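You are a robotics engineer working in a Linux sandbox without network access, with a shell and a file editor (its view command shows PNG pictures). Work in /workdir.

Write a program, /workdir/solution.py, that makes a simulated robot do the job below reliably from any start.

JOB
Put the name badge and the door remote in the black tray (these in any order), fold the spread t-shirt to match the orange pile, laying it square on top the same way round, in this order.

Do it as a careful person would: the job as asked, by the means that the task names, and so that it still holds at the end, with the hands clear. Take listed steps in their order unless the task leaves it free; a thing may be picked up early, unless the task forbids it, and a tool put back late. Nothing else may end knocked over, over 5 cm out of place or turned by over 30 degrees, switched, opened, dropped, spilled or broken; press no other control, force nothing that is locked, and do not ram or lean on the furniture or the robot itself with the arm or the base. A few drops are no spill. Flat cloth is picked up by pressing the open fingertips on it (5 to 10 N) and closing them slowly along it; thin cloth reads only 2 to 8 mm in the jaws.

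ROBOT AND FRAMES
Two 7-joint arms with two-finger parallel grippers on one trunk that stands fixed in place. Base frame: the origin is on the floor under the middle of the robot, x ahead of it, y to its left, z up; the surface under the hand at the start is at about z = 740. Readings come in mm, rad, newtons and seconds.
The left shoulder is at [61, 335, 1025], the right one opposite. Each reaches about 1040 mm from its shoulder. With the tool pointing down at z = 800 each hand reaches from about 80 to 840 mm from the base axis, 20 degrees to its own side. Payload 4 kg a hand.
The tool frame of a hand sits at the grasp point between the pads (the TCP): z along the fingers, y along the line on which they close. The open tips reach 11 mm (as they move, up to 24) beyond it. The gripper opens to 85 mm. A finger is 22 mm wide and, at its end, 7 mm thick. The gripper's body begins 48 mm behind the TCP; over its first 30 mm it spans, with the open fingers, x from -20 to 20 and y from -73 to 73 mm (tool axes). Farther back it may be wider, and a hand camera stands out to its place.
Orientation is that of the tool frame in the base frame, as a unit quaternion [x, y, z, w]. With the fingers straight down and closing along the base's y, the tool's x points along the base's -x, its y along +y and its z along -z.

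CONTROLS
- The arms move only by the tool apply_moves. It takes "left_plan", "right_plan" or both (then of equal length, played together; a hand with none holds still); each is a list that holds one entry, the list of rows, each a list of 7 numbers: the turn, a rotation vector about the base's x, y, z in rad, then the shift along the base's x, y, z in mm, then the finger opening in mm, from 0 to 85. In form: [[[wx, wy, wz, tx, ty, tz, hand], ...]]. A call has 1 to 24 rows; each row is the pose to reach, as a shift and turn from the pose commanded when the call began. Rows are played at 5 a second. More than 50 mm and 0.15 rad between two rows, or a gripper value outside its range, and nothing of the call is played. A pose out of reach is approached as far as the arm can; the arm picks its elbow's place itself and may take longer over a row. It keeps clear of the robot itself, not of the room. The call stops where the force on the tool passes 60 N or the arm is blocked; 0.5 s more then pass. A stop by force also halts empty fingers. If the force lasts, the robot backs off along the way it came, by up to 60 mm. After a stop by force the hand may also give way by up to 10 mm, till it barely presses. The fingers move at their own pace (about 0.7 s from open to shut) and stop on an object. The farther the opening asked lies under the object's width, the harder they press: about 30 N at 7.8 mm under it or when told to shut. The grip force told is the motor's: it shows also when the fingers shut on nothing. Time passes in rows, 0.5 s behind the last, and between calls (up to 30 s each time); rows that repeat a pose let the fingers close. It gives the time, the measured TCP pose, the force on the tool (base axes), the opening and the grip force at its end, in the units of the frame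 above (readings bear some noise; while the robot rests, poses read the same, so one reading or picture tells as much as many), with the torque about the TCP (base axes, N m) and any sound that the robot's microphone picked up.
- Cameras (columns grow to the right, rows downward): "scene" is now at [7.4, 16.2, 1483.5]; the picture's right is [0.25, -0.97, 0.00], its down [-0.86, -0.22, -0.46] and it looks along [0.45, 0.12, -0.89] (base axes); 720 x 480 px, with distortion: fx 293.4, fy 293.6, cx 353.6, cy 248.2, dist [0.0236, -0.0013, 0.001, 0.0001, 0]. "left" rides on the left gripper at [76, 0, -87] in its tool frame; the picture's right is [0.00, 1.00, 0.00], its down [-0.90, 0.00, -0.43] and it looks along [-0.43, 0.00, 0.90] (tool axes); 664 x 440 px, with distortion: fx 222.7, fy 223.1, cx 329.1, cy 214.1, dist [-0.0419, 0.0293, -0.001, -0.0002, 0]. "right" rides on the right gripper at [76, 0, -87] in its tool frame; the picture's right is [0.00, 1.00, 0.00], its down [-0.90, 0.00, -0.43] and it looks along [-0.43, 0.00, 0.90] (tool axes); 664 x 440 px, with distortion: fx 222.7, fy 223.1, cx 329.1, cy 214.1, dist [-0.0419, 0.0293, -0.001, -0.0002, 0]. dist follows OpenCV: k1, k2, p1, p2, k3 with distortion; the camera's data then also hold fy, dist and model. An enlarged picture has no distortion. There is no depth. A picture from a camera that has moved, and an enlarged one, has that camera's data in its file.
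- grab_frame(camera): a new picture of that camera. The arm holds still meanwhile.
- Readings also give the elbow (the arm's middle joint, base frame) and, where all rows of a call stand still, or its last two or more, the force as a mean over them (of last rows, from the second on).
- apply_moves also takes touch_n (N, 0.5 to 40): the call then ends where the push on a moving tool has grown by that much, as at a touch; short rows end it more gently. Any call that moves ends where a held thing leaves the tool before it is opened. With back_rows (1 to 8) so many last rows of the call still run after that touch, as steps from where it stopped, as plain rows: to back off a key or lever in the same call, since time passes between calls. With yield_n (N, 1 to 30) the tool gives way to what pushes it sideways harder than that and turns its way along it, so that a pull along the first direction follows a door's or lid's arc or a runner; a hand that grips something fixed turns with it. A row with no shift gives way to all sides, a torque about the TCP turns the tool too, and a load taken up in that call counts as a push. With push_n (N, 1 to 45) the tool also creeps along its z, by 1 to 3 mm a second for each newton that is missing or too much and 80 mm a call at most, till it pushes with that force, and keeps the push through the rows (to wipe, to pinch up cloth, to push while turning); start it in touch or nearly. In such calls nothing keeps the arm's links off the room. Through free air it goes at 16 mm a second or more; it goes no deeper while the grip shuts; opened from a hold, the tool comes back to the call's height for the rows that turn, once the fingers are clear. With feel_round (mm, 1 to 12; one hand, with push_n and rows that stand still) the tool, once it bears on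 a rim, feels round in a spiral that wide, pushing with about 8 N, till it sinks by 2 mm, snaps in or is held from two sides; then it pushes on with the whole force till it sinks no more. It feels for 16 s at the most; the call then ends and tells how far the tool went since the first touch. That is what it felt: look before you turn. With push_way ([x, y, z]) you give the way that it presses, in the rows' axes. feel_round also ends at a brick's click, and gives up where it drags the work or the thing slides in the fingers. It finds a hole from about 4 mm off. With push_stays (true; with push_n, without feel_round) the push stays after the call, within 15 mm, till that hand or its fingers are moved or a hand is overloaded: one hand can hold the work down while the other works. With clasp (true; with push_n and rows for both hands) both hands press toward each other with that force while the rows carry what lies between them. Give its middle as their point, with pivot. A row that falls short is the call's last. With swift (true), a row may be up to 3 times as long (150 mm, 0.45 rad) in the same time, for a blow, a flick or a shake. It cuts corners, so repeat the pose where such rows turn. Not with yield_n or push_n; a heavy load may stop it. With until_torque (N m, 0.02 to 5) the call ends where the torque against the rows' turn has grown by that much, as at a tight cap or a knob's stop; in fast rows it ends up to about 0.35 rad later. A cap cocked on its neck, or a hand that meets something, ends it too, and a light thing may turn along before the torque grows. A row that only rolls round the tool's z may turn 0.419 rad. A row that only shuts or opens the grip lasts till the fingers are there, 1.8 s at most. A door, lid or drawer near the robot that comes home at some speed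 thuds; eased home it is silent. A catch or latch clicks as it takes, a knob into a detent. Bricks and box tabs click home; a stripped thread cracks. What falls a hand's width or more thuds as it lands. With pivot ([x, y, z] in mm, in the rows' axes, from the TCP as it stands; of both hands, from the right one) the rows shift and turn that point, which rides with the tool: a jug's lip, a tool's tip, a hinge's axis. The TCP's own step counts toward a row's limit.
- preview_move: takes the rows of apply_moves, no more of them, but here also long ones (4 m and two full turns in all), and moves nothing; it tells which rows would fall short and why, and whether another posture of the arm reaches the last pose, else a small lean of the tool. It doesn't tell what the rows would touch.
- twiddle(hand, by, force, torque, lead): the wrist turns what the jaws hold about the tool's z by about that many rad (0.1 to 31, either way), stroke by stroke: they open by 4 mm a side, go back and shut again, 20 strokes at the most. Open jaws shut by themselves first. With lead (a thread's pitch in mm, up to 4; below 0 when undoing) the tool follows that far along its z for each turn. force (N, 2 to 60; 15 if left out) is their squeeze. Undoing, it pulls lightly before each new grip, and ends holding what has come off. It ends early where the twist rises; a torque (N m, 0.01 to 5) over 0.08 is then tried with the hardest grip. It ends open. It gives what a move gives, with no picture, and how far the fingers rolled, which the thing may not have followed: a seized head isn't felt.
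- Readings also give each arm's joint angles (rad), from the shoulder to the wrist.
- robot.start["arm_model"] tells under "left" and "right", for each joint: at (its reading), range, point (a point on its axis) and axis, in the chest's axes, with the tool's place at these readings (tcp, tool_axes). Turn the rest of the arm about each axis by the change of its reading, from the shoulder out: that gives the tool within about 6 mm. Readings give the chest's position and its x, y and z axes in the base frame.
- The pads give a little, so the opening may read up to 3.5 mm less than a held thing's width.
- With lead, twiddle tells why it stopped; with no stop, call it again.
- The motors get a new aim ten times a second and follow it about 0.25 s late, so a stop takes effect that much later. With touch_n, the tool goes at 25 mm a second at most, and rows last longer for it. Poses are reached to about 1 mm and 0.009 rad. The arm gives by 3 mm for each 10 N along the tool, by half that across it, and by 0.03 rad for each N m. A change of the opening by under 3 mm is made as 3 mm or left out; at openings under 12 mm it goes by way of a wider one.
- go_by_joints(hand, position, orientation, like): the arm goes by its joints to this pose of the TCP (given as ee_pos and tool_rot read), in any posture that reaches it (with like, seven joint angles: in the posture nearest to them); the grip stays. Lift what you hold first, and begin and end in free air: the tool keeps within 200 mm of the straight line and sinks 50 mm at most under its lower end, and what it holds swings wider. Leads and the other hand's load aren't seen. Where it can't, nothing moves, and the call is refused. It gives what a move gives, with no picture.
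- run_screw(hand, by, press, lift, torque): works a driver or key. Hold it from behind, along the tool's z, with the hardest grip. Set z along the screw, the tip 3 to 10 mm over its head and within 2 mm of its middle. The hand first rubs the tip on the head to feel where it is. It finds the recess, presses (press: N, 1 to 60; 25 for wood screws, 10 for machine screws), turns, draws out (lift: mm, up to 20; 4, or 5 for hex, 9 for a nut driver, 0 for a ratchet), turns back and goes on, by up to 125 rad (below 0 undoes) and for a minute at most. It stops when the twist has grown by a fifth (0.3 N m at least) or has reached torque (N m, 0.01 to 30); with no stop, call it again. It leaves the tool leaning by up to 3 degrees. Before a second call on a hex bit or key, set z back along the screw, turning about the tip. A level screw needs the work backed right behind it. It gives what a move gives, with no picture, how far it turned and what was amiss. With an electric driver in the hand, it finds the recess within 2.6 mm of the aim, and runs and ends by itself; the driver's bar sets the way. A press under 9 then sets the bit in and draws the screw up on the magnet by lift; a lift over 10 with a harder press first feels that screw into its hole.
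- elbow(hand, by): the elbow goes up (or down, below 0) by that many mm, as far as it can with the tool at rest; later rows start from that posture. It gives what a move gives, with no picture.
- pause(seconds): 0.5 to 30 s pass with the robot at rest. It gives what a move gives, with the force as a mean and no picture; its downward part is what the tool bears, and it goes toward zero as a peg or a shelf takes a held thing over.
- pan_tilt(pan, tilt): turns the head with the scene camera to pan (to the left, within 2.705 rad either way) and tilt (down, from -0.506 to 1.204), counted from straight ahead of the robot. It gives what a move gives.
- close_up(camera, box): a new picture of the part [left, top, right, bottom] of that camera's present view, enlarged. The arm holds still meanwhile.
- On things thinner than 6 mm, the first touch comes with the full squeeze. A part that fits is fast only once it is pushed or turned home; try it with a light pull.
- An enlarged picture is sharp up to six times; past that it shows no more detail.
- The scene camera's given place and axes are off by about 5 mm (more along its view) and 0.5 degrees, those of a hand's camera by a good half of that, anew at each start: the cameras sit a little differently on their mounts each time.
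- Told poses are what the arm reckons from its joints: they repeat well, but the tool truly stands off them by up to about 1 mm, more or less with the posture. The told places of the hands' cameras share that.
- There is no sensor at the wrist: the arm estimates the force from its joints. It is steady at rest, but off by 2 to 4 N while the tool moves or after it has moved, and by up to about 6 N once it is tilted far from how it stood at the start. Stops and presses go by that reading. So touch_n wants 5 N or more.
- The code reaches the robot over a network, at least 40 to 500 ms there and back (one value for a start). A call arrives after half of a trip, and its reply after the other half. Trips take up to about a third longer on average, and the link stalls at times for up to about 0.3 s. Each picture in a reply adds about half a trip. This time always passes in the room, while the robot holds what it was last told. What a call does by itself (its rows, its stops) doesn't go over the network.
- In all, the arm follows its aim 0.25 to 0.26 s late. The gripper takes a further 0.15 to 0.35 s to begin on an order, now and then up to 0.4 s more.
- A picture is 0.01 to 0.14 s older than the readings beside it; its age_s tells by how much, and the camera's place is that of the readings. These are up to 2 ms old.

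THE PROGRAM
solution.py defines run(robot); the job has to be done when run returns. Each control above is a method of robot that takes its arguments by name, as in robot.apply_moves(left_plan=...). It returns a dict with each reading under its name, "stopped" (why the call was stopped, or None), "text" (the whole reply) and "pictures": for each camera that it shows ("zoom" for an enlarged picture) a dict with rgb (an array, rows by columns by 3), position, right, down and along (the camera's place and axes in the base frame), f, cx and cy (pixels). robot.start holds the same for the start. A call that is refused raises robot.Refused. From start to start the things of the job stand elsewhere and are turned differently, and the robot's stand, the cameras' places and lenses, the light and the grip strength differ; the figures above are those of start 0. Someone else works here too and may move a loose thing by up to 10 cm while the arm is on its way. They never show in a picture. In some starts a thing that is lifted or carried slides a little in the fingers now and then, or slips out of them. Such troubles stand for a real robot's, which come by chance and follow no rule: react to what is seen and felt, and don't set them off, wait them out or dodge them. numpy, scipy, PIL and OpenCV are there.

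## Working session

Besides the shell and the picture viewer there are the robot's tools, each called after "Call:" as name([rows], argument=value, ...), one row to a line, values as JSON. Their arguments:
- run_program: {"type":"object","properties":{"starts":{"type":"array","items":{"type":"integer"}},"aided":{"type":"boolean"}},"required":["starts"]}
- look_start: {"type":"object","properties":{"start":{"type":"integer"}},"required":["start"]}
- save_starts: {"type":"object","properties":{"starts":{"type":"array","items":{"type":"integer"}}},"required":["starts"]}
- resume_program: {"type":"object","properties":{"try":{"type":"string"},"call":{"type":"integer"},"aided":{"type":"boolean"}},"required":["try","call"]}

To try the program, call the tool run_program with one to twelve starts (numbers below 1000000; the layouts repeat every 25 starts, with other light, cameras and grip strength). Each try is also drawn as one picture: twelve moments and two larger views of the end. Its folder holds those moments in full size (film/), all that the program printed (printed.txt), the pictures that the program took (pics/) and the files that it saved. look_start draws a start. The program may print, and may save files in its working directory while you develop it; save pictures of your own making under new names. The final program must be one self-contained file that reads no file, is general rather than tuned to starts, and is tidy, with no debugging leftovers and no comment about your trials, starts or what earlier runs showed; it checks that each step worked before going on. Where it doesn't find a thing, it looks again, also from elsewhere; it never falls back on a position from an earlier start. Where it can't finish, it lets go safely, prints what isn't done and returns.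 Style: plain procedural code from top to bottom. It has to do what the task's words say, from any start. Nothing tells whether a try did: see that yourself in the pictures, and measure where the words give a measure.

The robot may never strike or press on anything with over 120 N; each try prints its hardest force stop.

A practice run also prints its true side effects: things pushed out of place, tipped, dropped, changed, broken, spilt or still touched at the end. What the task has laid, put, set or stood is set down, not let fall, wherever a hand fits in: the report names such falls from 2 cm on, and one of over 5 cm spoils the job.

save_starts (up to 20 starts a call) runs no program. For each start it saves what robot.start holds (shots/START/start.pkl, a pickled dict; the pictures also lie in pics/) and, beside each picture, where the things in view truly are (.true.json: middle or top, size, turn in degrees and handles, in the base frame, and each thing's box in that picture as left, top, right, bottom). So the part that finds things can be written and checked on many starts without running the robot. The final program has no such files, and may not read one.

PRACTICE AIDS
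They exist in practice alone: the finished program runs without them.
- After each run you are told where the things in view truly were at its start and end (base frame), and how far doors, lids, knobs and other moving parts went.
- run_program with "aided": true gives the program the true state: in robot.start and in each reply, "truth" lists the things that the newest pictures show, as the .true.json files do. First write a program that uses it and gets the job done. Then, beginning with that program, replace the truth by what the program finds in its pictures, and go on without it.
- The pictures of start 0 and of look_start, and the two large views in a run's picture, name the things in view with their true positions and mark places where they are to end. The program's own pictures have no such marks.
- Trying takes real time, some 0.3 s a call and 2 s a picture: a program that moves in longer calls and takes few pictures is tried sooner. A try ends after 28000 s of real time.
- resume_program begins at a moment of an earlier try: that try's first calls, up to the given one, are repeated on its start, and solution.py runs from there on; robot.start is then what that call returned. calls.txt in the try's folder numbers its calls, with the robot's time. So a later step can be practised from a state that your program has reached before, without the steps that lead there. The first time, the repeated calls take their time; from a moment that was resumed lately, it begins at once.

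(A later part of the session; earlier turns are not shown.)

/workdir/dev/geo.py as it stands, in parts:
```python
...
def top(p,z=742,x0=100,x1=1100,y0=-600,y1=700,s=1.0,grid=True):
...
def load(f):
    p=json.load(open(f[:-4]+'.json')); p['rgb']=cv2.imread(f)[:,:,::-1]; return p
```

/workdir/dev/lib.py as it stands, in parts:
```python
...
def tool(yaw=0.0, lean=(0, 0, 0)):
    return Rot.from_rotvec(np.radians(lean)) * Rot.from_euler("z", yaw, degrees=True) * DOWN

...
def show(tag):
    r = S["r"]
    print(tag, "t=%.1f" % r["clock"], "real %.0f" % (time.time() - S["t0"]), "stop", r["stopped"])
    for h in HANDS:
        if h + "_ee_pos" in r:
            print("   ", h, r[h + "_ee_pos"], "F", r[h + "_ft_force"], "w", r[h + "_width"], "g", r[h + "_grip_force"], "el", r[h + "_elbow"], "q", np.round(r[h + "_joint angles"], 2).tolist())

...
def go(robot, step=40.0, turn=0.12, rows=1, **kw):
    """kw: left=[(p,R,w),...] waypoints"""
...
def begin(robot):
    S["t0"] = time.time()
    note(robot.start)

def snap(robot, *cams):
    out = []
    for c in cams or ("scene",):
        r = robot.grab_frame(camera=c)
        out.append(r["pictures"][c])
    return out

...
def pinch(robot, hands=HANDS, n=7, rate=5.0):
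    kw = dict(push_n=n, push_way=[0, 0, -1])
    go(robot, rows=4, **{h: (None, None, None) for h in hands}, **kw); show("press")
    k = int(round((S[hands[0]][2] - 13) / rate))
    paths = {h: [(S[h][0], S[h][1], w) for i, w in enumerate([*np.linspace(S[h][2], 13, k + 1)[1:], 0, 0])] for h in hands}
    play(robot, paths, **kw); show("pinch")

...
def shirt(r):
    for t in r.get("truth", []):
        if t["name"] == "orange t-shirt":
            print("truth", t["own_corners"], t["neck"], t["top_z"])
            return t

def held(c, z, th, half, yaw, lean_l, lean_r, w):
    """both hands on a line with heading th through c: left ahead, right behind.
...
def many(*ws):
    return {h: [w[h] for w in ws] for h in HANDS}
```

View /workdir/dev/v.png

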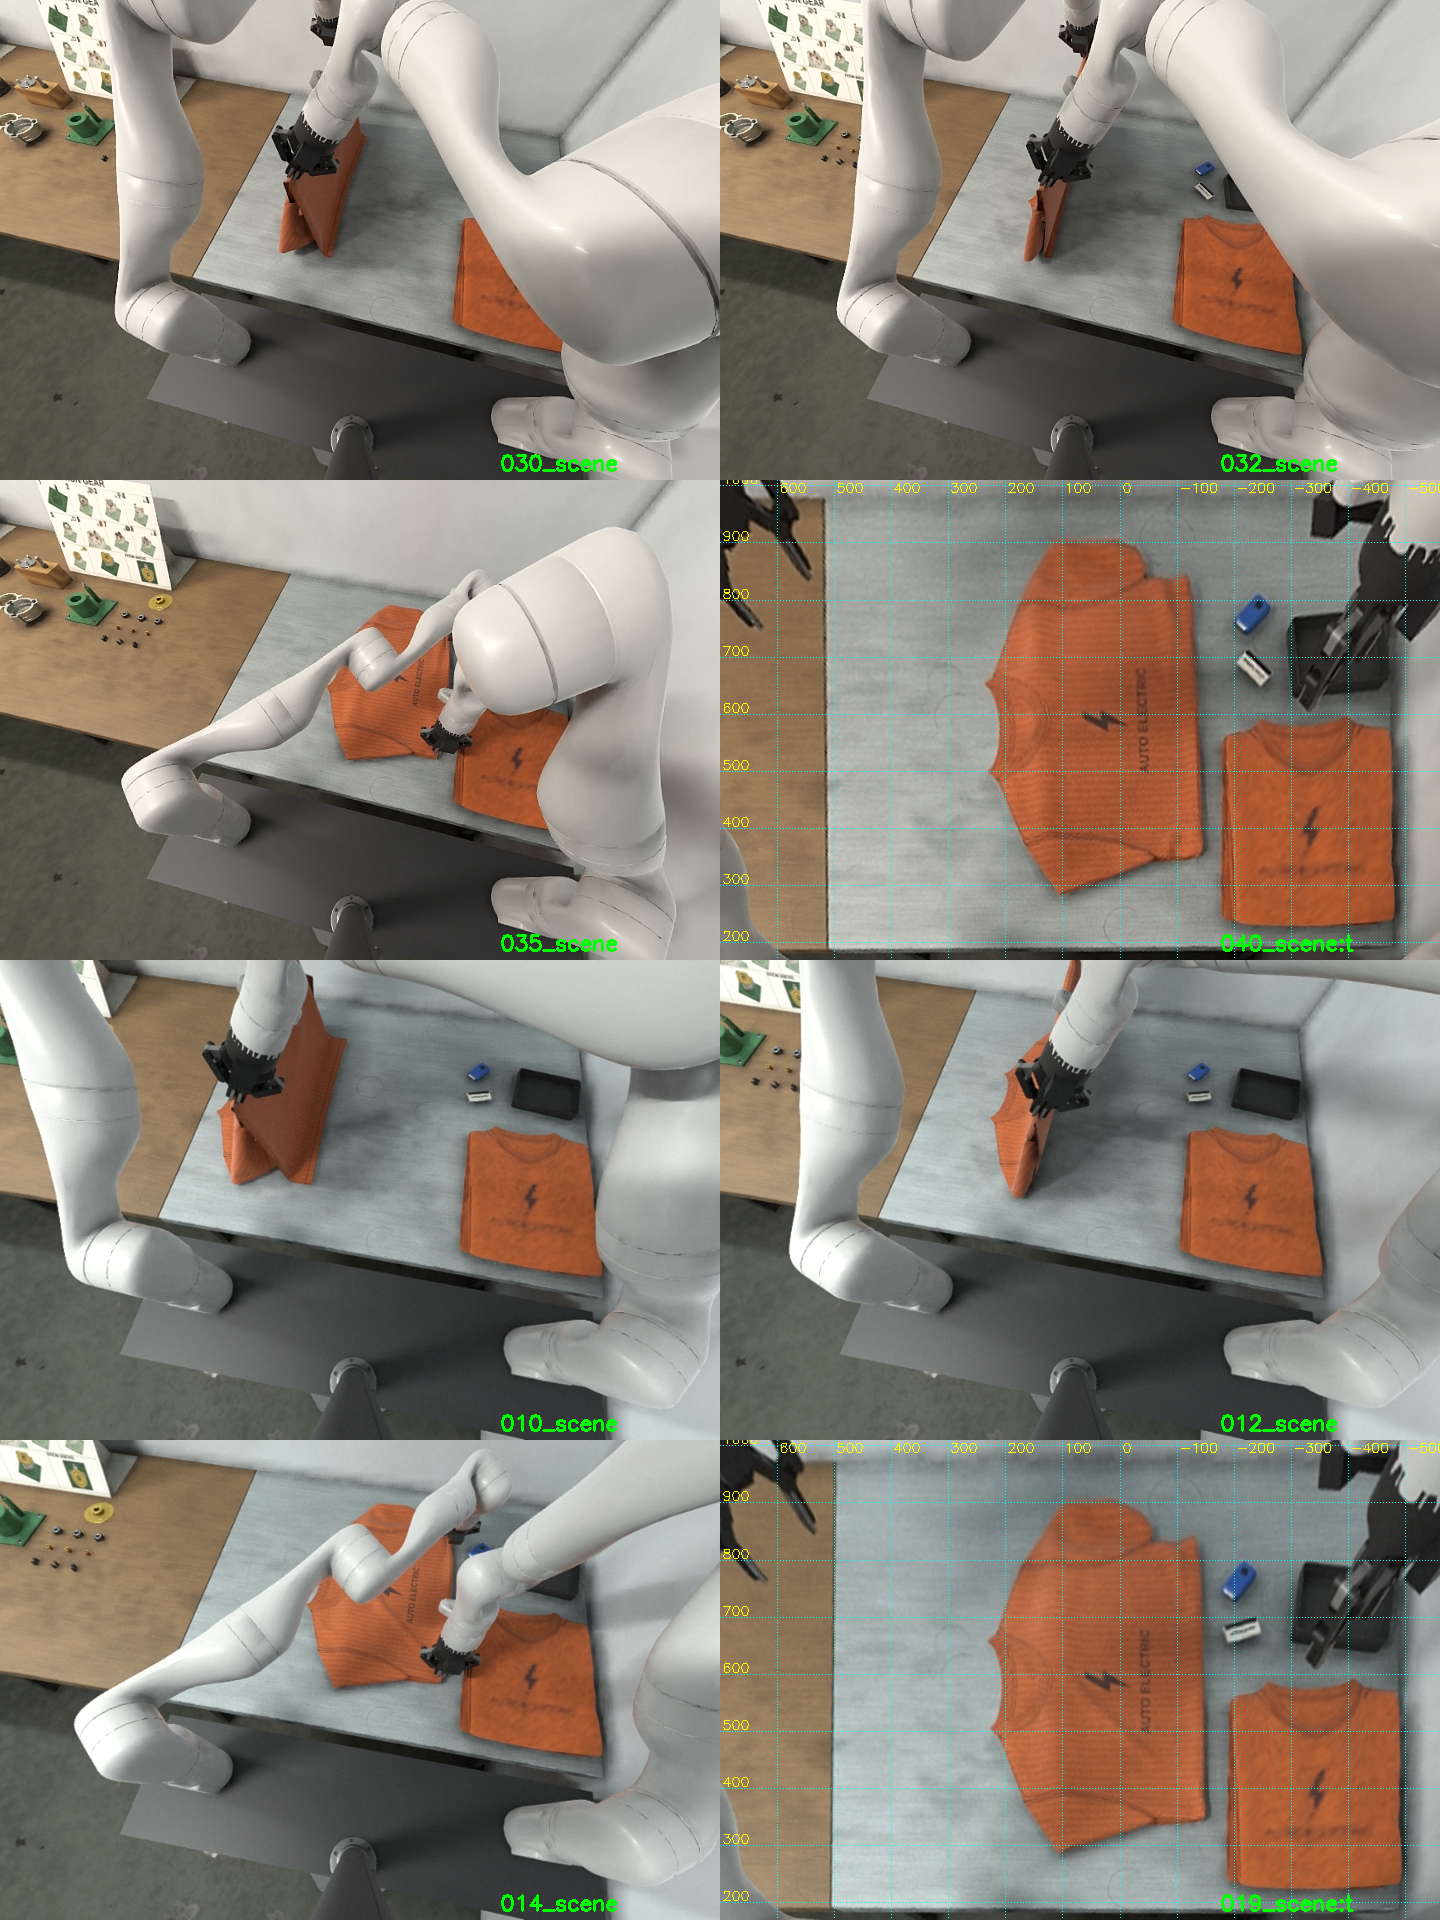

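```bash
cd /workdir; cat > dev/srs.py <<'E'
exec(open('/workdir/dev/lib.py').read())
SH={'left':np.array([61,335,1025.]),'right':np.array([61,-335,1025.])}
def arm(h,p,R,sw=0.0):
    """returns wrist distance, elbow (swivel sw from straight up), q6 in deg"""
    z=R.apply([0,0,1]); W=p-310*z; d=W-SH[h]; D=np.linalg.norm(d); n=d/D
    if D>734 or D<200: return D,None,None,W
    t=(420.8**2-314.3**2+D*D)/(2*D); r=np.sqrt(max(420.8**2-t*t,0))
    up=np.array([-.3,0,1.]); e=up-n*(up@n); e/=np.linalg.norm(e); e=Rot.from_rotvec(n*np.radians(sw)).apply(e)
    E=SH[h]+n*t+r*e; f=(W-E)/np.linalg.norm(W-E)
    return D,E,np.degrees(np.arccos(f@z)),W
if __name__=='__main__':
  for y,z in ((-100,1230),(-200,1190),(-300,1150),(-430,1089),(-216,800)):
    print('tip',y,z)
    for a in (0,15,30,45,60):
        row=[]
        for b in (-15,0,15,30,45):
            p,R,w=held((400,y),z,1,152,(180,180),(a,b),(a,b),0)['right']
            D,E,q6,W=arm('right',p,R)
            row.append('%4.0f'%D+(' q%3.0f E%4.0f,%4.0f'%(q6,E[0],E[1]) if E is not None else ' '*16))
        print(' a',a,' | '.join(row))
E
python3 dev/srs.py; python3 - <<'E'
import pickle
d=pickle.load(open('/workdir/shots/0/start.pkl','rb')); print(d['arm_model']['right'])
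E
```

```text
tip -100 1230
 a 0  638 q124 E  85,-255 |  615 q113 E  19,-280 |  584 q101 E -39,-315 |  545 q 90 E -76,-360 |  498 q 84 E -81,-403
 a 15  664 q133 E 112,-208 |  643 q123 E  50,-231 |  612 q112 E  -6,-266 |  572 q101 E -46,-308 |  523 q 94 E -64,-349
 a 30  680 q142 E 133,-159 |  661 q132 E  74,-179 |  630 q121 E  18,-211 |  589 q110 E -26,-253 |  538 q102 E -52,-297
 a 45  687 q149 E 147,-115 |  668 q139 E  89,-130 |  637 q128 E  33,-161 |  596 q117 E -14,-202 |  544 q108 E -45,-249
 a 60  684 q153 E 153, -79 |  665 q143 E  96, -91 |  634 q133 E  41,-118 |  593 q123 E  -7,-158 |  542 q113 E -42,-206
tip -200 1190
 a 0  574 q117 E  44,-300 |  548 q106 E -29,-322 |  514 q 95 E -96,-356 |  472 q 84 E-139,-410 |  423 q 78 E-126,-484
 a 15  589 q121 E  63,-268 |  565 q111 E  -2,-295 |  531 q101 E -59,-334 |  489 q 93 E -94,-387 |  438 q 88 E -91,-443
 a 30  597 q126 E  83,-230 |  573 q117 E  23,-255 |  540 q108 E -29,-293 |  497 q100 E -63,-341 |  446 q 95 E -71,-391
 a 45  597 q131 E 100,-188 |  574 q122 E  44,-210 |  540 q114 E  -6,-244 |  497 q107 E -43,-289 |  447 q101 E -60,-338
 a 60  590 q134 E 115,-148 |  566 q127 E  60,-164 |  532 q119 E   9,-195 |  490 q111 E -31,-237 |  439 q105 E -55,-287
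tip -300 1150
 a 0  525 q110 E  22,-328 |  496 q100 E -60,-335 |  459 q 89 E-140,-347 |  415 q 78 E-211,-371 |  365 q 68 E-251,-446
 a 15  527 q111 E  32,-307 |  498 q102 E -44,-329 |  461 q 92 E-114,-365 |  417 q 84 E-162,-423 |  367 q 82 E-148,-515
 a 30  523 q114 E  49,-279 |  494 q106 E -19,-307 |  457 q 98 E -77,-351 |  413 q 92 E-110,-412 |  363 q 91 E -96,-483
 a 45  515 q116 E  71,-242 |  485 q109 E   9,-269 |  448 q102 E -43,-312 |  404 q 98 E -74,-368 |  354 q 96 E -73,-428
 a 60  501 q119 E  95,-200 |  470 q112 E  35,-221 |  432 q106 E -16,-259 |  388 q102 E -51,-309 |  340 q 99 E -62,-365
tip -430 1089
 a 0  482 q 98 E  30,-358 |  450 q 88 E -52,-338 |  411 q 78 E-123,-302 |  367 q 69 E-163,-238 |  320 q 69 E-114,-152
 a 15  463 q 96 E  22,-338 |  428 q 87 E -67,-335 |  388 q 76 E-153,-327 |  344 q 64 E-225,-294 |  298 q 56 E-199,-143
 a 30  441 q 96 E  30,-318 |  403 q 88 E -57,-334 |  362 q 79 E-141,-363 |  317 q 72 E-214,-406 |  273 q 67 E-263,-470
 a 45  418 q 97 E  56,-291 |  377 q 90 E -25,-316 |  333 q 85 E -96,-363 |  288 q 83 E-143,-439 |  245 q 92 E -96,-551
 a 60  395 q 99 E  95,-250 |  350 q 93 E  21,-271 |  303 q 88 E -43,-315 |  257 q 87 E -83,-384 |  215 q 94 E -57,-466
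tip -216 800
 a 0  313 q 40 E 205,-234 |  245 q 21 E 135,-232 |  181                 |  132                 |  123                
 a 15  349 q 47 E 193,-172 |  291 q 32 E 121,-170 |  238 q 18 E  58,-159 |  196                 |  180                
 a 30  392 q 57 E 193,-110 |  343 q 45 E 122,-105 |  297 q 36 E  55, -98 |  259 q 30 E -11, -79 |  236 q 31 E -90, -52
 a 45  438 q 69 E 198, -53 |  397 q 59 E 127, -43 |  356 q 51 E  57, -37 |  318 q 45 E -13, -29 |  289 q 42 E -88, -22
 a 60  483 q 81 E 204,  -4 |  448 q 73 E 132,  10 |  410 q 65 E  60,  16 |  372 q 58 E -13,  16 |  338 q 52 E -88,   9
{'at': [0.70215, 0.51243, 1.22906, 1.53781, -0.48642, 1.43466, -2.58675], 'range': [[-3.05433, 3.05433], [-2.19911, 2.19911], [-3.05433, 3.05433], [0.03491, 2.53073], [-3.05433, 3.05433], [-2.04204, 2.04204], [-3.05433, 3.05433]], 'point': [[60.0, -330.0, -128.4], [63.5, -334.1, 0.0], [146.3, -272.4, 183.4], [227.7, -200.7, 363.8], [406.1, -304.1, 332.6], [495.5, -359.1, 318.3], [495.8, -358.7, 150.8]], 'axis': [[0.0, 0.0, 1.0], [-0.6458, 0.7635, 0.0], [-0.3743, -0.3166, -0.8716], [0.4106, 0.7862, -0.4619], [-0.8434, 0.52, 0.1354], [0.525, 0.8511, 0.0014], [-0.001, -0.0011, 1.0]], 'slides': [False, False, False, False, False, False, False], 'tcp': [495.9, -358.6, 8.8], 'tool_axes': [[-1.0, -0.0021, -0.001], [-0.0021, 1.0, 0.0011], [0.001, 0.0011, -1.0]]}
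```

```bash
cd /workdir; python3 - <<'E'
import pickle
print([(s,pickle.load(open(f'shots/{s}/start.pkl','rb'))['left_ee_pos'][0], round(pickle.load(open(f'shots/{s}/start.pkl','rb'))['right_joint angles'][6],1)) for s in range(25)])
E
cat > dev/e7.py <<'E'
O = np.array([601.5, -161.5]); U = np.array([-0.027, 0.9996]); V = np.array([0.9996, 0.027])
def waist(x, y, z, al, ar, w, b=25): return held((x, y), z, 1.5, 222, (180, 180), (al, b), (ar, 0), w)
VAR = {533.3: dict(u=333, ow=75, n=7, yv=-430, hv=310), 441.4: dict(u=338, ow=60, n=10, yv=-450, hv=290),
       523.1: dict(u=338, ow=85, n=7, yv=-450, hv=290), 440.9: dict(u=333, ow=75, n=10, yv=-410, hv=330)}
def run(robot):
    begin(robot)
    v = VAR[robot.start["left_ee_pos"][0]]; print(v)
    go(robot, step=45, left=((450, 250, 1000), tool(100), 45), right=((450, -200, 1000), tool(100), 45))
    go(robot, step=45, left=((650, 200, 1000), tool(180), 45), right=((400, -100, 1000), tool(180), 45))
    y = O[1] + v["u"]
    go(robot, step=45, **many(waist(592.5, y, 850, 0, 0, 45), waist(592.5, y, 750, 0, 0, 45))); show("above")
    pinch(robot)
    go(robot, step=25, **many(waist(590, y + 15, 800, 0, 0, 0), waist(565, 300, 1092, 0, -30, 0, 35))); show("up")
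    snap(robot, "scene")
    go(robot, step=22, **many(waist(565, 260, 1080, 0, -30, 0, 35), waist(565, -90, 765, 0, 0, 0, 35), waist(565, -110, 752, 0, 0, 0, 35))); show("down")
    go(robot, left=(None, None, 40), right=(None, None, 40))
    go(robot, step=45, **many(waist(565, -110, 900, 0, 0, 40, 35)))
    go(robot, step=45, left=((550, 400, 1000), tool(225), v["ow"]), right=((450, -250, 1000), tool(225), v["ow"])); show("away")
    t = shirt(robot.grab_frame(camera="scene"))
    neck = np.array(t["neck"][:2])
    s = neck - 55 * U - 148 * V
    w = np.array([565, -110]) + 2 * U - 148 * V
    half = np.linalg.norm(s - w) / 2; c = (s + w) / 2; th = np.degrees(np.arctan2(*(s - w)[::-1]))
    print("S", s, "W", w, half, th)
    def side(c, z, th, ll, lr, w): return held(c, z, th, half, (180, 180), ll, lr, w)
    go(robot, step=45, **many(side(c, 850, th, (0, 0), (0, 0), v["ow"]), side(c, 756, th, (0, 0), (0, 0), v["ow"]))); show("above")
    snap(robot, "left", "right")
    pinch(robot, n=v["n"])
    go(robot, step=25, **many(side(c + (10, 0), 800, th, (0, 0), (0, 0), 0), side(c + (90, 0), 950, th, (10, 0), (10, 5), 0))); show("half up")
    snap(robot, "scene")
    go(robot, step=28, **many(side((570, 40), 1225, th, (45, 0), (40, 20), 0))); show("up")
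    snap(robot, "scene")
    xc = 246 + half
    go(robot, step=28, **many(side((480, -20), 1225, 45, (45, 15), (30, 25), 0), side((xc + 10, -90), 1225, 1, (45, 20), (20, 25), 0))); show("turned")
    snap(robot, "scene")
    go(robot, step=20, **many(side((xc, -200), 1215, 1, (50, 20), (20, 20), 0), side((xc, v["yv"]), 779 + v["hv"], 1, (50, 20), (30, 5), 0))); show("wall")
    snap(robot, "scene")
    go(robot, step=18, **many(side((xc, v["yv"]), 779 + 255, 1, (50, 20), (30, 5), 0), side((xc, -330), 779 + 145, 1, (45, 15), (32, 0), 0))); show("half down")
    snap(robot, "scene")
    go(robot, step=18, **many(side((xc, -220), 779 + 25, 1, (40, 10), (35, 0), 0))); show("down")
    snap(robot, "scene", "left", "right")
    go(robot, left=(None, None, 40), right=(None, None, 40))
    go(robot, step=40, **many(side((xc, -150), 900, 1, (40, 10), (35, 0), 40)))
    go(robot, step=45, left=((450, 200, 1000), tool(180), 85), right=((400, -300, 1060), tool(180, (0, -15, 0)), 85)); show("away")
    shirt(robot.grab_frame(camera="scene")); snap(robot, "right")
E
cat dev/lib.py dev/e7.py > solution.py
```

```text
[(0, 533.3, -2.6), (1, 441.4, -2.8), (2, 517.9, 2.6), (3, 523.1, -2.5), (4, 533.5, -2.5), (5, 440.9, -2.5), (6, 445.3, 2.5), (7, 446.6, 2.7), (8, 531.3, -2.7), (9, 447.0, 2.5), (10, 530.8, 2.8), (11, 450.6, 2.6), (12, 526.9, 2.5), (13, 433.3, 2.9), (14, 450.2, -2.7), (15, 441.4, -2.7), (16, 534.0, 2.6), (17, 534.8, -2.7), (18, 536.1, 2.7), (19, 446.2, -2.6), (20, 436.5, 2.8), (21, 453.3, 2.7), (22, 509.5, 2.6), (23, 529.8, 2.6), (24, 526.5, -2.7)]
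```

Call:
run_program(starts=[0,1,3,5], aided=true)

```text
start 0: the program ran to its end; ended at 92 s after 37 calls; force stops 0; side effects: none; picture: runs/009_start0/film.png
truly, at the start (base frame, mm): name badge middle [680.0, -245.0, 746.0], turned -134.0 degrees; black tray top [700.0, -387.0, 744.0], turned -85.0 degrees; door remote middle [776.0, -242.0, 748.0], turned -44.0 degrees; orange t-shirt middle [592.0, 205.0, 742.0], its own corners (two of the hem, then the upper outer ends) [[353.0, -168.0, 742.0], [850.0, -155.0, 742.0], [949.0, 397.0, 741.0], [225.0, 378.0, 741.0]], the middle of its top edge [583.0, 519.0, 742.0], 100% lying open; folded orange t-shirt middle [406.0, -329.0, 769.0], turned -89.0 degrees; folded orange t-shirt middle [411.0, -322.0, 750.0], turned -91.0 degrees; black tray middle [700.0, -387.0, 754.0], turned -85.0 degrees
truly, at the end (base frame, mm): name badge middle [680.0, -245.0, 746.0], turned -134.0 degrees; black tray top [700.0, -387.0, 744.0], turned -85.0 degrees; door remote middle [776.0, -242.0, 748.0], turned -44.0 degrees; orange t-shirt middle [400.0, -316.0, 792.0], its own corners (two of the hem, then the upper outer ends) [[554.0, -278.0, 781.0], [540.0, -306.0, 780.0], [456.0, -216.0, 780.0], [453.0, -371.0, 791.0]], the middle of its top edge [577.0, -328.0, 781.0], 26% lying open; folded orange t-shirt middle [406.0, -329.0, 769.0], turned -89.0 degrees; folded orange t-shirt middle [411.0, -322.0, 750.0], turned -91.0 degrees; black tray middle [700.0, -387.0, 754.0], turned -85.0 degrees
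w 8.0 g 15.7 el [265.0, 170.1, 1356.2] q [0.68, 0.66, 0.36, 2.07, -0.49, 0.49, -1.54]
    right [417.8, -109.9, 768.2] F [0.8, 1.9, 6.6] w 7.2 g 18.9 el [280.9, -182.9, 1351.8] q [0.61, 0.68, 0.08, 1.95, -0.09, 0.51, 1.13]
half up t=63.2 real 683 stop None
    left [496.5, 168.7, 970.2] F [0.3, -1.8, -0.3] w 8.0 g 15.4 el [167.9, 217.0, 1416.0] q [0.85, 0.37, 0.62, 1.73, -0.2, 0.95, -1.77]
    right [502.4, -115.5, 969.4] F [-1.5, 3.3, -2.1] w 6.8 g 17.4 el [197.0, -262.1, 1417.0] q [0.5, 0.37, 0.07, 1.68, -0.05, 0.9, 1.2]
up t=66.5 real 721 stop None
    left [550.0, 178.7, 1241.4] F [1.7, -2.0, -1.0] w 7.6 g 14.7 el [63.1, 339.0, 1446.3] q [1.15, -0.02, 0.61, 1.55, 0.5, 0.96, -2.28]
    right [559.3, -109.3, 1240.4] F [-0.3, 2.6, -3.9] w 6.8 g 16.6 el [82.1, -327.1, 1444.7] q [0.37, 0.05, 0.04, 1.46, -0.18, 0.89, 1.45]
turned t=70.8 real 773 stop None
    left [527.3, -72.4, 1239.9] F [-1.0, 0.7, 0.3] w 7.6 g 14.7 el [128.0, 250.8, 1433.0] q [0.92, 0.24, 0.56, 1.32, -0.73, 1.0, -0.37]
    right [246.3, -84.6, 1244.7] F [0.6, 2.1, -0.7] w 6.5 g 17.2 el [107.9, -297.0, 1442.1] q [0.73, 0.15, -0.83, 1.26, 0.63, 2.05, -1.26]
wall t=76.0 real 829 stop None
    left [518.4, -410.2, 1103.3] F [0.9, -1.6, -1.2] w 7.6 g 14.7 el [189.0, 37.1, 1298.0] q [1.18, 0.86, 0.56, 0.82, -0.83, 0.7, -0.76]
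    right [243.5, -421.4, 1108.6] F [0.2, 1.8, 1.7] w 6.5 g 16.6 el [-70.2, -389.8, 1419.9] q [0.39, -0.35, 0.01, 2.06, 0.52, 1.55, -0.38]
half down t=80.5 real 873 stop None
    left [519.9, -312.3, 939.6] F [0.8, -1.4, 0.6] w 7.6 g 14.5 el [243.9, 85.9, 1314.2] q [0.94, 0.81, 0.17, 1.31, -1.05, 0.41, -0.14]
    right [245.8, -320.7, 943.7] F [-0.3, 2.5, 0.7] w 6.5 g 16.4 el [101.9, -311.2, 1443.1] q [0.55, 0.11, -0.24, 2.32, 0.47, 1.16, -1.06]
down t=83.8 real 912 stop None
    left [521.8, -203.4, 821.3] F [1.2, -1.8, 1.3] w 7.6 g 14.5 el [330.9, 148.9, 1291.0] q [0.61, 0.89, -0.14, 1.55, -1.24, 0.3, 0.39]
    right [246.0, -208.2, 822.4] F [1.3, 2.0, 1.1] w 6.5 g 16.9 el [232.0, -153.1, 1366.0] q [0.82, 0.63, -0.26, 2.16, 0.52, 1.0, -1.49]
away t=90.7 real 963 stop None
    left [449.9, 200.8, 999.9] F [0.4, -1.4, 0.8] w 84.7 g 0.1 el [162.0, 257.0, 1427.0] q [0.67, 0.3, 0.46, 1.69, -0.14, 1.19, -0.17]
    right [400.7, -301.3, 1060.4] F [-1.9, 2.1, -1.3] w 84.7 g 0.0 el [20.0, -345.1, 1443.0] q [0.23, -0.1, 0.11, 1.94, 0.05, 1.04, -0.15]
truth [[554.0, -278.0, 781.0], [540.0, -306.0, 780.0], [456.0, -216.0, 780.0], [453.0, -371.0, 791.0]] [577.0, -328.0, 781.0] 818.0

start 1: the program ran to its end; ended at 79 s after 37 calls; force stops 0; side effects: none; picture: runs/009_start1/film.png
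truly, at the start (base frame, mm): name badge middle [681.0, -210.0, 746.0], turned -73.0 degrees; black tray top [716.0, -382.0, 744.0], turned -97.0 degrees; door remote middle [769.0, -206.0, 748.0], turned -38.0 degrees; orange t-shirt middle [592.0, 205.0, 742.0], its own corners (two of the hem, then the upper outer ends) [[353.0, -169.0, 742.0], [850.0, -156.0, 742.0], [949.0, 397.0, 741.0], [225.0, 378.0, 741.0]], the middle of its top edge [583.0, 518.0, 742.0], 100% lying open; folded orange t-shirt middle [406.0, -329.0, 769.0], turned -89.0 degrees; folded orange t-shirt middle [411.0, -323.0, 750.0], turned -91.0 degrees; black tray middle [716.0, -382.0, 754.0], turned -97.0 degrees
truly, at the end (base frame, mm): name badge middle [681.0, -210.0, 746.0], turned -73.0 degrees; black tray top [716.0, -382.0, 744.0], turned -97.0 degrees; door remote middle [769.0, -206.0, 748.0], turned -38.0 degrees; orange t-shirt middle [394.0, -318.0, 792.0], its own corners (two of the hem, then the upper outer ends) [[547.0, -281.0, 781.0], [540.0, -290.0, 781.0], [447.0, -197.0, 780.0], [435.0, -385.0, 788.0]], the middle of its top edge [568.0, -338.0, 781.0], 25% lying open; folded orange t-shirt middle [406.0, -329.0, 769.0], turned -89.0 degrees; folded orange t-shirt middle [411.0, -323.0, 750.0], turned -91.0 degrees
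7 g 11.4 el [270.3, 178.0, 1356.1] q [0.65, 0.66, 0.26, 2.03, -0.36, 0.49, -1.7]
    right [417.4, -111.4, 768.3] F [1.2, 0.3, 10.3] w 7.0 g 19.1 el [297.8, -213.1, 1351.0] q [0.48, 0.68, -0.1, 1.95, 0.14, 0.5, 0.9]
half up t=53.1 real 479 stop None
    left [498.5, 153.7, 969.5] F [1.0, -1.4, -0.7] w 6.7 g 10.4 el [175.0, 225.0, 1415.9] q [0.78, 0.37, 0.48, 1.7, -0.12, 0.95, -1.87]
    right [502.4, -114.7, 969.8] F [1.0, 1.0, -1.2] w 7.0 g 18.1 el [210.1, -287.1, 1414.9] q [0.32, 0.38, -0.18, 1.66, 0.09, 0.91, 1.06]
up t=56.1 real 517 stop None
    left [552.4, 172.4, 1241.1] F [-0.4, -0.6, 2.1] w 6.7 g 9.9 el [64.8, 334.0, 1446.0] q [1.01, -0.01, 0.48, 1.53, 0.46, 0.96, -2.24]
    right [558.1, -100.6, 1240.5] F [-2.9, 0.5, -3.3] w 6.7 g 17.8 el [84.3, -332.0, 1445.1] q [0.16, 0.06, -0.23, 1.45, -0.1, 0.87, 1.36]
turned t=60.3 real 565 stop None
    left [512.7, -72.0, 1240.4] F [-1.9, -4.0, -0.4] w 6.7 g 9.9 el [121.0, 270.0, 1436.9] q [0.85, 0.2, 0.43, 1.36, -0.66, 0.96, -0.42]
    right [246.9, -86.2, 1244.6] F [2.1, 2.2, -2.4] w 6.4 g 16.3 el [109.0, -299.8, 1441.8] q [0.68, 0.15, -0.89, 1.26, 0.64, 2.05, -1.26]
wall t=65.5 real 627 stop None
    left [502.9, -432.1, 1083.1] F [-3.9, -3.4, 0.6] w 6.7 g 9.4 el [195.1, 31.9, 1290.0] q [1.16, 0.88, 0.43, 0.79, -0.66, 0.63, -0.87]
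    right [243.0, -440.1, 1088.6] F [1.1, 0.2, 0.8] w 6.4 g 16.0 el [-79.9, -380.1, 1419.0] q [0.3, -0.36, 0.02, 2.13, 0.54, 1.45, -0.34]
half down t=69.0 real 680 stop None
    left [504.6, -311.2, 940.0] F [-3.8, -2.2, -0.1] w 6.7 g 10.1 el [259.1, 108.2, 1322.2] q [0.86, 0.79, -0.02, 1.36, -0.84, 0.3, -0.26]
    right [245.6, -319.7, 943.8] F [1.7, 2.2, 0.9] w 6.4 g 15.1 el [106.9, -312.1, 1442.9] q [0.48, 0.12, -0.31, 2.31, 0.47, 1.18, -1.06]
down t=72.0 real 726 stop None
    left [507.1, -203.4, 820.8] F [-2.5, -2.3, -1.2] w 6.7 g 9.3 el [357.9, 185.0, 1284.2] q [0.47, 0.91, -0.4, 1.59, -0.85, 0.14, 0.1]
    right [245.7, -210.0, 823.1] F [2.6, 1.9, 3.6] w 6.4 g 16.1 el [238.0, -159.1, 1364.9] q [0.79, 0.63, -0.31, 2.17, 0.55, 1.01, -1.53]
away t=78.7 real 776 stop None
    left [449.6, 200.1, 999.9] F [-1.0, -1.6, 1.3] w 85.1 g 0.0 el [170.1, 282.0, 1428.1] q [0.46, 0.29, 0.18, 1.68, -0.05, 1.18, -0.26]
    right [400.2, -299.2, 1059.6] F [1.1, -0.6, 0.7] w 85.1 g 0.1 el [21.1, -349.1, 1443.1] q [0.32, -0.11, 0.18, 1.95, 0.07, 1.03, -0.18]
truth [[547.0, -281.0, 781.0], [540.0, -290.0, 781.0], [447.0, -197.0, 780.0], [435.0, -385.0, 788.0]] [568.0, -338.0, 781.0] 832.0

start 3: the program ran to its end; ended at 81 s after 37 calls; force stops 0; side effects: none; picture: runs/009_start3/film.png
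truly, at the start (base frame, mm): name badge middle [645.0, -240.0, 746.0], turned -94.0 degrees; black tray top [679.0, -370.0, 744.0], turned -89.0 degrees; door remote middle [758.0, -209.0, 748.0], turned -33.0 degrees; orange t-shirt middle [592.0, 205.0, 742.0], its own corners (two of the hem, then the upper outer ends) [[353.0, -168.0, 742.0], [850.0, -155.0, 742.0], [949.0, 397.0, 741.0], [225.0, 378.0, 741.0]], the middle of its top edge [583.0, 519.0, 742.0], 100% lying open; black tray middle [679.0, -370.0, 754.0], turned -89.0 degrees; folded orange t-shirt middle [406.0, -329.0, 769.0], turned -89.0 degrees; folded orange t-shirt middle [411.0, -322.0, 750.0], turned -91.0 degrees
truly, at the end (base frame, mm): name badge middle [645.0, -240.0, 746.0], turned -94.0 degrees; black tray top [679.0, -370.0, 744.0], turned -89.0 degrees; door remote middle [758.0, -209.0, 748.0], turned -33.0 degrees; orange t-shirt middle [393.0, -314.0, 791.0], its own corners (two of the hem, then the upper outer ends) [[549.0, -269.0, 781.0], [544.0, -306.0, 781.0], [445.0, -207.0, 780.0], [444.0, -382.0, 788.0]], the middle of its top edge [568.0, -330.0, 781.0], 25% lying open; folded orange t-shirt middle [406.0, -329.0, 769.0], turned -89.0 degrees; folded orange t-shirt middle [411.0, -322.0, 750.0], turned -91.0 degrees; black tray middle [679.0, -370.0, 754.0], turned -89.0 degrees
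.0 g 11.0 el [268.9, 175.8, 1356.1] q [0.66, 0.66, 0.28, 2.04, -0.37, 0.5, -1.69]
    right [417.6, -111.3, 768.9] F [-0.3, 0.5, 7.2] w 8.4 g 10.3 el [278.0, -179.9, 1351.8] q [0.62, 0.68, 0.11, 1.95, -0.13, 0.52, 1.16]
half up t=55.9 real 488 stop None
    left [497.2, 154.6, 969.4] F [-0.6, 0.9, -1.3] w 8.0 g 10.3 el [173.2, 225.0, 1416.1] q [0.79, 0.37, 0.49, 1.72, -0.13, 0.94, -1.86]
    right [503.0, -115.1, 969.6] F [-0.3, 0.7, -1.3] w 8.0 g 9.3 el [194.1, -254.9, 1415.9] q [0.54, 0.37, 0.14, 1.68, -0.09, 0.91, 1.23]
up t=58.9 real 526 stop None
    left [550.3, 172.1, 1239.8] F [0.3, 0.7, -2.0] w 8.0 g 10.8 el [65.0, 334.0, 1446.0] q [1.03, -0.01, 0.49, 1.54, 0.48, 0.96, -2.27]
    right [558.4, -101.3, 1242.1] F [2.4, 0.2, -0.3] w 7.6 g 8.7 el [82.0, -326.0, 1444.9] q [0.45, 0.05, 0.1, 1.46, -0.17, 0.88, 1.42]
turned t=62.8 real 571 stop None
    left [514.4, -72.0, 1241.7] F [-0.5, 1.9, -0.8] w 7.6 g 10.7 el [121.0, 268.0, 1436.0] q [0.86, 0.2, 0.44, 1.35, -0.66, 0.96, -0.42]
    right [247.1, -85.1, 1244.6] F [1.3, -0.2, -1.3] w 7.6 g 8.5 el [99.0, -298.0, 1443.0] q [0.82, 0.13, -0.7, 1.26, 0.61, 2.03, -1.22]
wall t=68.0 real 633 stop None
    left [503.8, -430.9, 1082.7] F [0.9, 1.1, -1.7] w 7.6 g 10.1 el [194.1, 33.1, 1291.0] q [1.17, 0.88, 0.44, 0.81, -0.68, 0.62, -0.85]
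    right [243.0, -441.1, 1088.2] F [0.2, 1.6, -1.7] w 7.6 g 8.8 el [-69.1, -408.8, 1418.0] q [0.52, -0.37, 0.15, 2.14, 0.58, 1.5, -0.42]
half down t=71.3 real 684 stop None
    left [505.7, -312.8, 940.3] F [0.6, 1.0, -0.9] w 7.6 g 10.3 el [256.3, 104.1, 1320.9] q [0.87, 0.79, 0.01, 1.35, -0.88, 0.32, -0.24]
    right [245.5, -320.1, 943.9] F [-1.5, -1.0, -0.7] w 7.6 g 8.8 el [99.0, -306.9, 1443.1] q [0.66, 0.11, -0.11, 2.31, 0.45, 1.16, -1.03]
down t=74.2 real 726 stop None
    left [507.6, -203.2, 820.9] F [0.5, 1.5, -0.8] w 7.6 g 10.0 el [353.9, 180.9, 1285.9] q [0.49, 0.91, -0.38, 1.59, -0.91, 0.14, 0.15]
    right [245.9, -209.5, 822.5] F [-1.1, 0.2, -1.3] w 7.6 g 8.5 el [215.1, -143.9, 1369.1] q [0.9, 0.61, -0.15, 2.17, 0.47, 0.96, -1.42]
away t=80.8 real 778 stop None
    left [451.1, 199.1, 999.7] F [-1.6, 0.8, -0.6] w 85.1 g 0.2 el [168.8, 275.0, 1428.1] q [0.51, 0.29, 0.26, 1.68, -0.08, 1.18, -0.24]
    right [400.1, -299.1, 1058.9] F [0.6, 1.4, -0.9] w 85.1 g 0.1 el [20.9, -350.9, 1443.1] q [0.36, -0.11, 0.22, 1.95, 0.08, 1.03, -0.18]
truth [[549.0, -269.0, 781.0], [544.0, -306.0, 781.0], [445.0, -207.0, 780.0], [444.0, -382.0, 788.0]] [568.0, -330.0, 781.0] 822.0

start 5: the program ran to its end; ended at 73 s after 37 calls; force stops 0; side effects: none; picture: runs/009_start5/film.png
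truly, at the start (base frame, mm): name badge middle [640.0, -216.0, 746.0], turned -73.0 degrees; black tray top [724.0, -368.0, 744.0], turned -89.0 degrees; door remote middle [750.0, -220.0, 748.0], turned -42.0 degrees; orange t-shirt middle [592.0, 205.0, 742.0], its own corners (two of the hem, then the upper outer ends) [[353.0, -168.0, 742.0], [850.0, -155.0, 742.0], [949.0, 397.0, 741.0], [225.0, 378.0, 741.0]], the middle of its top edge [583.0, 519.0, 742.0], 100% lying open; folded orange t-shirt middle [406.0, -329.0, 769.0], turned -89.0 degrees; folded orange t-shirt middle [411.0, -322.0, 750.0], turned -91.0 degrees; black tray middle [724.0, -368.0, 754.0], turned -89.0 degrees
truly, at the end (base frame, mm): name badge middle [640.0, -216.0, 746.0], turned -73.0 degrees; black tray top [724.0, -368.0, 744.0], turned -89.0 degrees; door remote middle [750.0, -220.0, 748.0], turned -42.0 degrees; orange t-shirt middle [401.0, -316.0, 793.0], its own corners (two of the hem, then the upper outer ends) [[554.0, -255.0, 781.0], [541.0, -307.0, 780.0], [451.0, -218.0, 780.0], [454.0, -357.0, 788.0]], the middle of its top edge [581.0, -330.0, 781.0], 26% lying open; folded orange t-shirt middle [406.0, -329.0, 769.0], turned -89.0 degrees; folded orange t-shirt middle [411.0, -322.0, 750.0], turned -91.0 degrees
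273.0, 185.9, 1358.0] q [0.62, 0.65, 0.26, 2.05, -0.34, 0.47, -1.68]
    right [419.1, -110.6, 768.3] F [-0.3, 2.4, 8.9] w 8.1 g 39.4 el [274.1, -172.0, 1351.3] q [0.66, 0.68, 0.17, 1.96, -0.22, 0.52, 1.25]
half up t=48.0 real 540 stop None
    left [498.3, 166.5, 966.9] F [-1.0, -0.8, -0.9] w 8.7 g 40.4 el [177.0, 233.1, 1417.1] q [0.73, 0.36, 0.46, 1.73, -0.13, 0.94, -1.83]
    right [501.1, -115.8, 966.6] F [-0.9, 3.4, -2.6] w 7.6 g 38.6 el [190.9, -242.0, 1415.2] q [0.63, 0.38, 0.25, 1.68, -0.13, 0.92, 1.26]
up t=50.9 real 578 stop None
    left [551.4, 179.0, 1241.4] F [-1.0, -2.9, -1.5] w 8.1 g 40.9 el [62.1, 336.9, 1446.0] q [0.96, -0.02, 0.44, 1.54, 0.45, 0.95, -2.23]
    right [558.6, -107.3, 1241.7] F [2.6, 4.2, -2.1] w 7.6 g 37.9 el [80.0, -325.1, 1445.0] q [0.54, 0.04, 0.21, 1.46, -0.18, 0.89, 1.43]
turned t=54.7 real 627 stop None
    left [524.9, -72.3, 1240.3] F [-3.1, 0.3, 2.2] w 8.1 g 41.1 el [131.1, 266.0, 1435.0] q [0.79, 0.22, 0.38, 1.33, -0.67, 0.96, -0.41]
    right [246.3, -84.9, 1245.0] F [2.3, 0.6, -2.5] w 6.9 g 34.9 el [98.0, -296.0, 1443.1] q [0.86, 0.13, -0.65, 1.26, 0.6, 2.03, -1.22]
wall t=59.8 real 697 stop None
    left [517.6, -390.0, 1123.4] F [-2.1, 0.3, 1.5] w 8.1 g 41.1 el [196.8, 64.0, 1320.9] q [1.12, 0.78, 0.4, 0.85, -0.65, 0.68, -0.82]
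    right [243.3, -401.1, 1128.8] F [-0.6, 2.3, -2.5] w 6.9 g 35.9 el [-54.0, -412.0, 1420.9] q [0.58, -0.34, 0.06, 1.99, 0.52, 1.66, -0.49]
half down t=63.1 real 743 stop None
    left [517.7, -312.6, 939.5] F [-0.7, -0.3, 1.5] w 8.1 g 40.2 el [270.2, 108.9, 1315.1] q [0.83, 0.81, -0.04, 1.32, -0.8, 0.32, -0.3]
    right [245.0, -320.4, 943.4] F [-0.3, 0.3, -2.3] w 6.9 g 35.7 el [100.9, -306.0, 1442.9] q [0.66, 0.11, -0.11, 2.31, 0.45, 1.16, -1.02]
down t=65.9 real 782 stop None
    left [520.2, -202.7, 821.3] F [-1.1, -0.4, 3.1] w 8.1 g 40.3 el [358.4, 181.8, 1283.2] q [0.48, 0.92, -0.37, 1.56, -0.85, 0.16, 0.11]
    right [246.9, -209.0, 822.7] F [-1.4, -0.5, -1.0] w 6.9 g 34.9 el [208.9, -141.1, 1370.2] q [0.93, 0.61, -0.12, 2.17, 0.46, 0.96, -1.41]
away t=72.8 real 828 stop None
    left [449.7, 200.6, 1000.7] F [-0.2, 0.2, 0.6] w 85.1 g 0.1 el [170.0, 282.0, 1427.9] q [0.45, 0.29, 0.18, 1.67, -0.06, 1.19, -0.26]
    right [399.6, -299.4, 1059.3] F [1.4, 1.3, -2.5] w 85.1 g 0.1 el [20.9, -351.9, 1443.0] q [0.39, -0.11, 0.24, 1.95, 0.08, 1.04, -0.18]
truth [[554.0, -255.0, 781.0], [541.0, -307.0, 780.0], [451.0, -218.0, 780.0], [454.0, -357.0, 788.0]] [581.0, -330.0, 781.0] 821.0
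```

```bash
cd /workdir; cat > dev/fin.py <<'E'
import sys, glob, os; sys.path.insert(0,'/workdir/dev')
from geo import *
# fin.py run : last scene picture (cropped) and the last right-hand picture as a top view, for each start of the run
rows=[]
for d in sorted(glob.glob(f'/workdir/runs/{sys.argv[1]}*')):
    sc=sorted(glob.glob(d+'/pics/*_scene.png'))[-1]; r=sorted(glob.glob(d+'/pics/*_right.png'))[-1]
    a=cv2.resize(cv2.imread(sc)[130:370,410:650],(480,480),interpolation=cv2.INTER_CUBIC)
    b=top(load(r),795,170,650,-560,-80,1.0,False)
    cs=np.array([[-186,-143],[186,-143],[186,143],[-186,143]])@np.array([[np.cos(.0175),np.sin(.0175)],[-np.sin(.0175),np.cos(.0175)]])+[406,-329]
    cv2.polylines(b,[np.array([[-80-y,650-x] for x,y in cs],'i4')],True,(0,255,0),1)
    cv2.putText(a,os.path.basename(d),(5,20),0,.7,(0,255,0),2)
    rows.append(np.hstack([a,b]))
if len(rows)%2 and len(rows)>1: rows.append(rows[0]*0)
cv2.imwrite('/workdir/dev/v.png',np.vstack([np.hstack(rows[i:i+2]) for i in range(0,len(rows),2)]))
E
python3 dev/fin.py 009; grep -h "truth\|^S " runs/009*/printed.txt
```

```text
truth [[310.0, 178.0, 742.0], [775.0, 180.0, 748.0], [834.0, 72.0, 741.0], [341.0, 120.0, 754.0]] [557.0, 227.0, 742.0] 778.0
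S [410.5442 168.026 ] W [ 417.0052 -111.9968] 140.04866390012435 91.32175794331226
truth [[554.0, -278.0, 781.0], [540.0, -306.0, 780.0], [456.0, -216.0, 780.0], [453.0, -371.0, 791.0]] [577.0, -328.0, 781.0] 818.0
truth [[310.0, 182.0, 742.0], [783.0, 163.0, 742.0], [826.0, 80.0, 741.0], [303.0, 104.0, 741.0]] [560.0, 212.0, 743.0] 764.0
S [413.5442 153.026 ] W [ 417.0052 -111.9968] 132.5226990375988 90.74819759297377
truth [[547.0, -281.0, 781.0], [540.0, -290.0, 781.0], [447.0, -197.0, 780.0], [435.0, -385.0, 788.0]] [568.0, -338.0, 781.0] 832.0
truth [[309.0, 182.0, 742.0], [757.0, 153.0, 744.0], [826.0, 81.0, 741.0], [293.0, 110.0, 744.0]] [558.0, 213.0, 745.0] 763.0
S [411.5442 154.026 ] W [ 417.0052 -111.9968] 133.03942333086835 91.17602066768129
truth [[549.0, -269.0, 781.0], [544.0, -306.0, 781.0], [445.0, -207.0, 780.0], [444.0, -382.0, 788.0]] [568.0, -330.0, 781.0] 822.0
truth [[316.0, 192.0, 742.0], [804.0, 198.0, 742.0], [827.0, 116.0, 741.0], [315.0, 119.0, 742.0]] [560.0, 225.0, 742.0] 761.0
S [413.5442 166.026 ] W [ 417.0052 -111.9968] 139.02217075060364 90.71321650748929
truth [[554.0, -255.0, 781.0], [541.0, -307.0, 780.0], [451.0, -218.0, 780.0], [454.0, -357.0, 788.0]] [581.0, -330.0, 781.0] 821.0
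```

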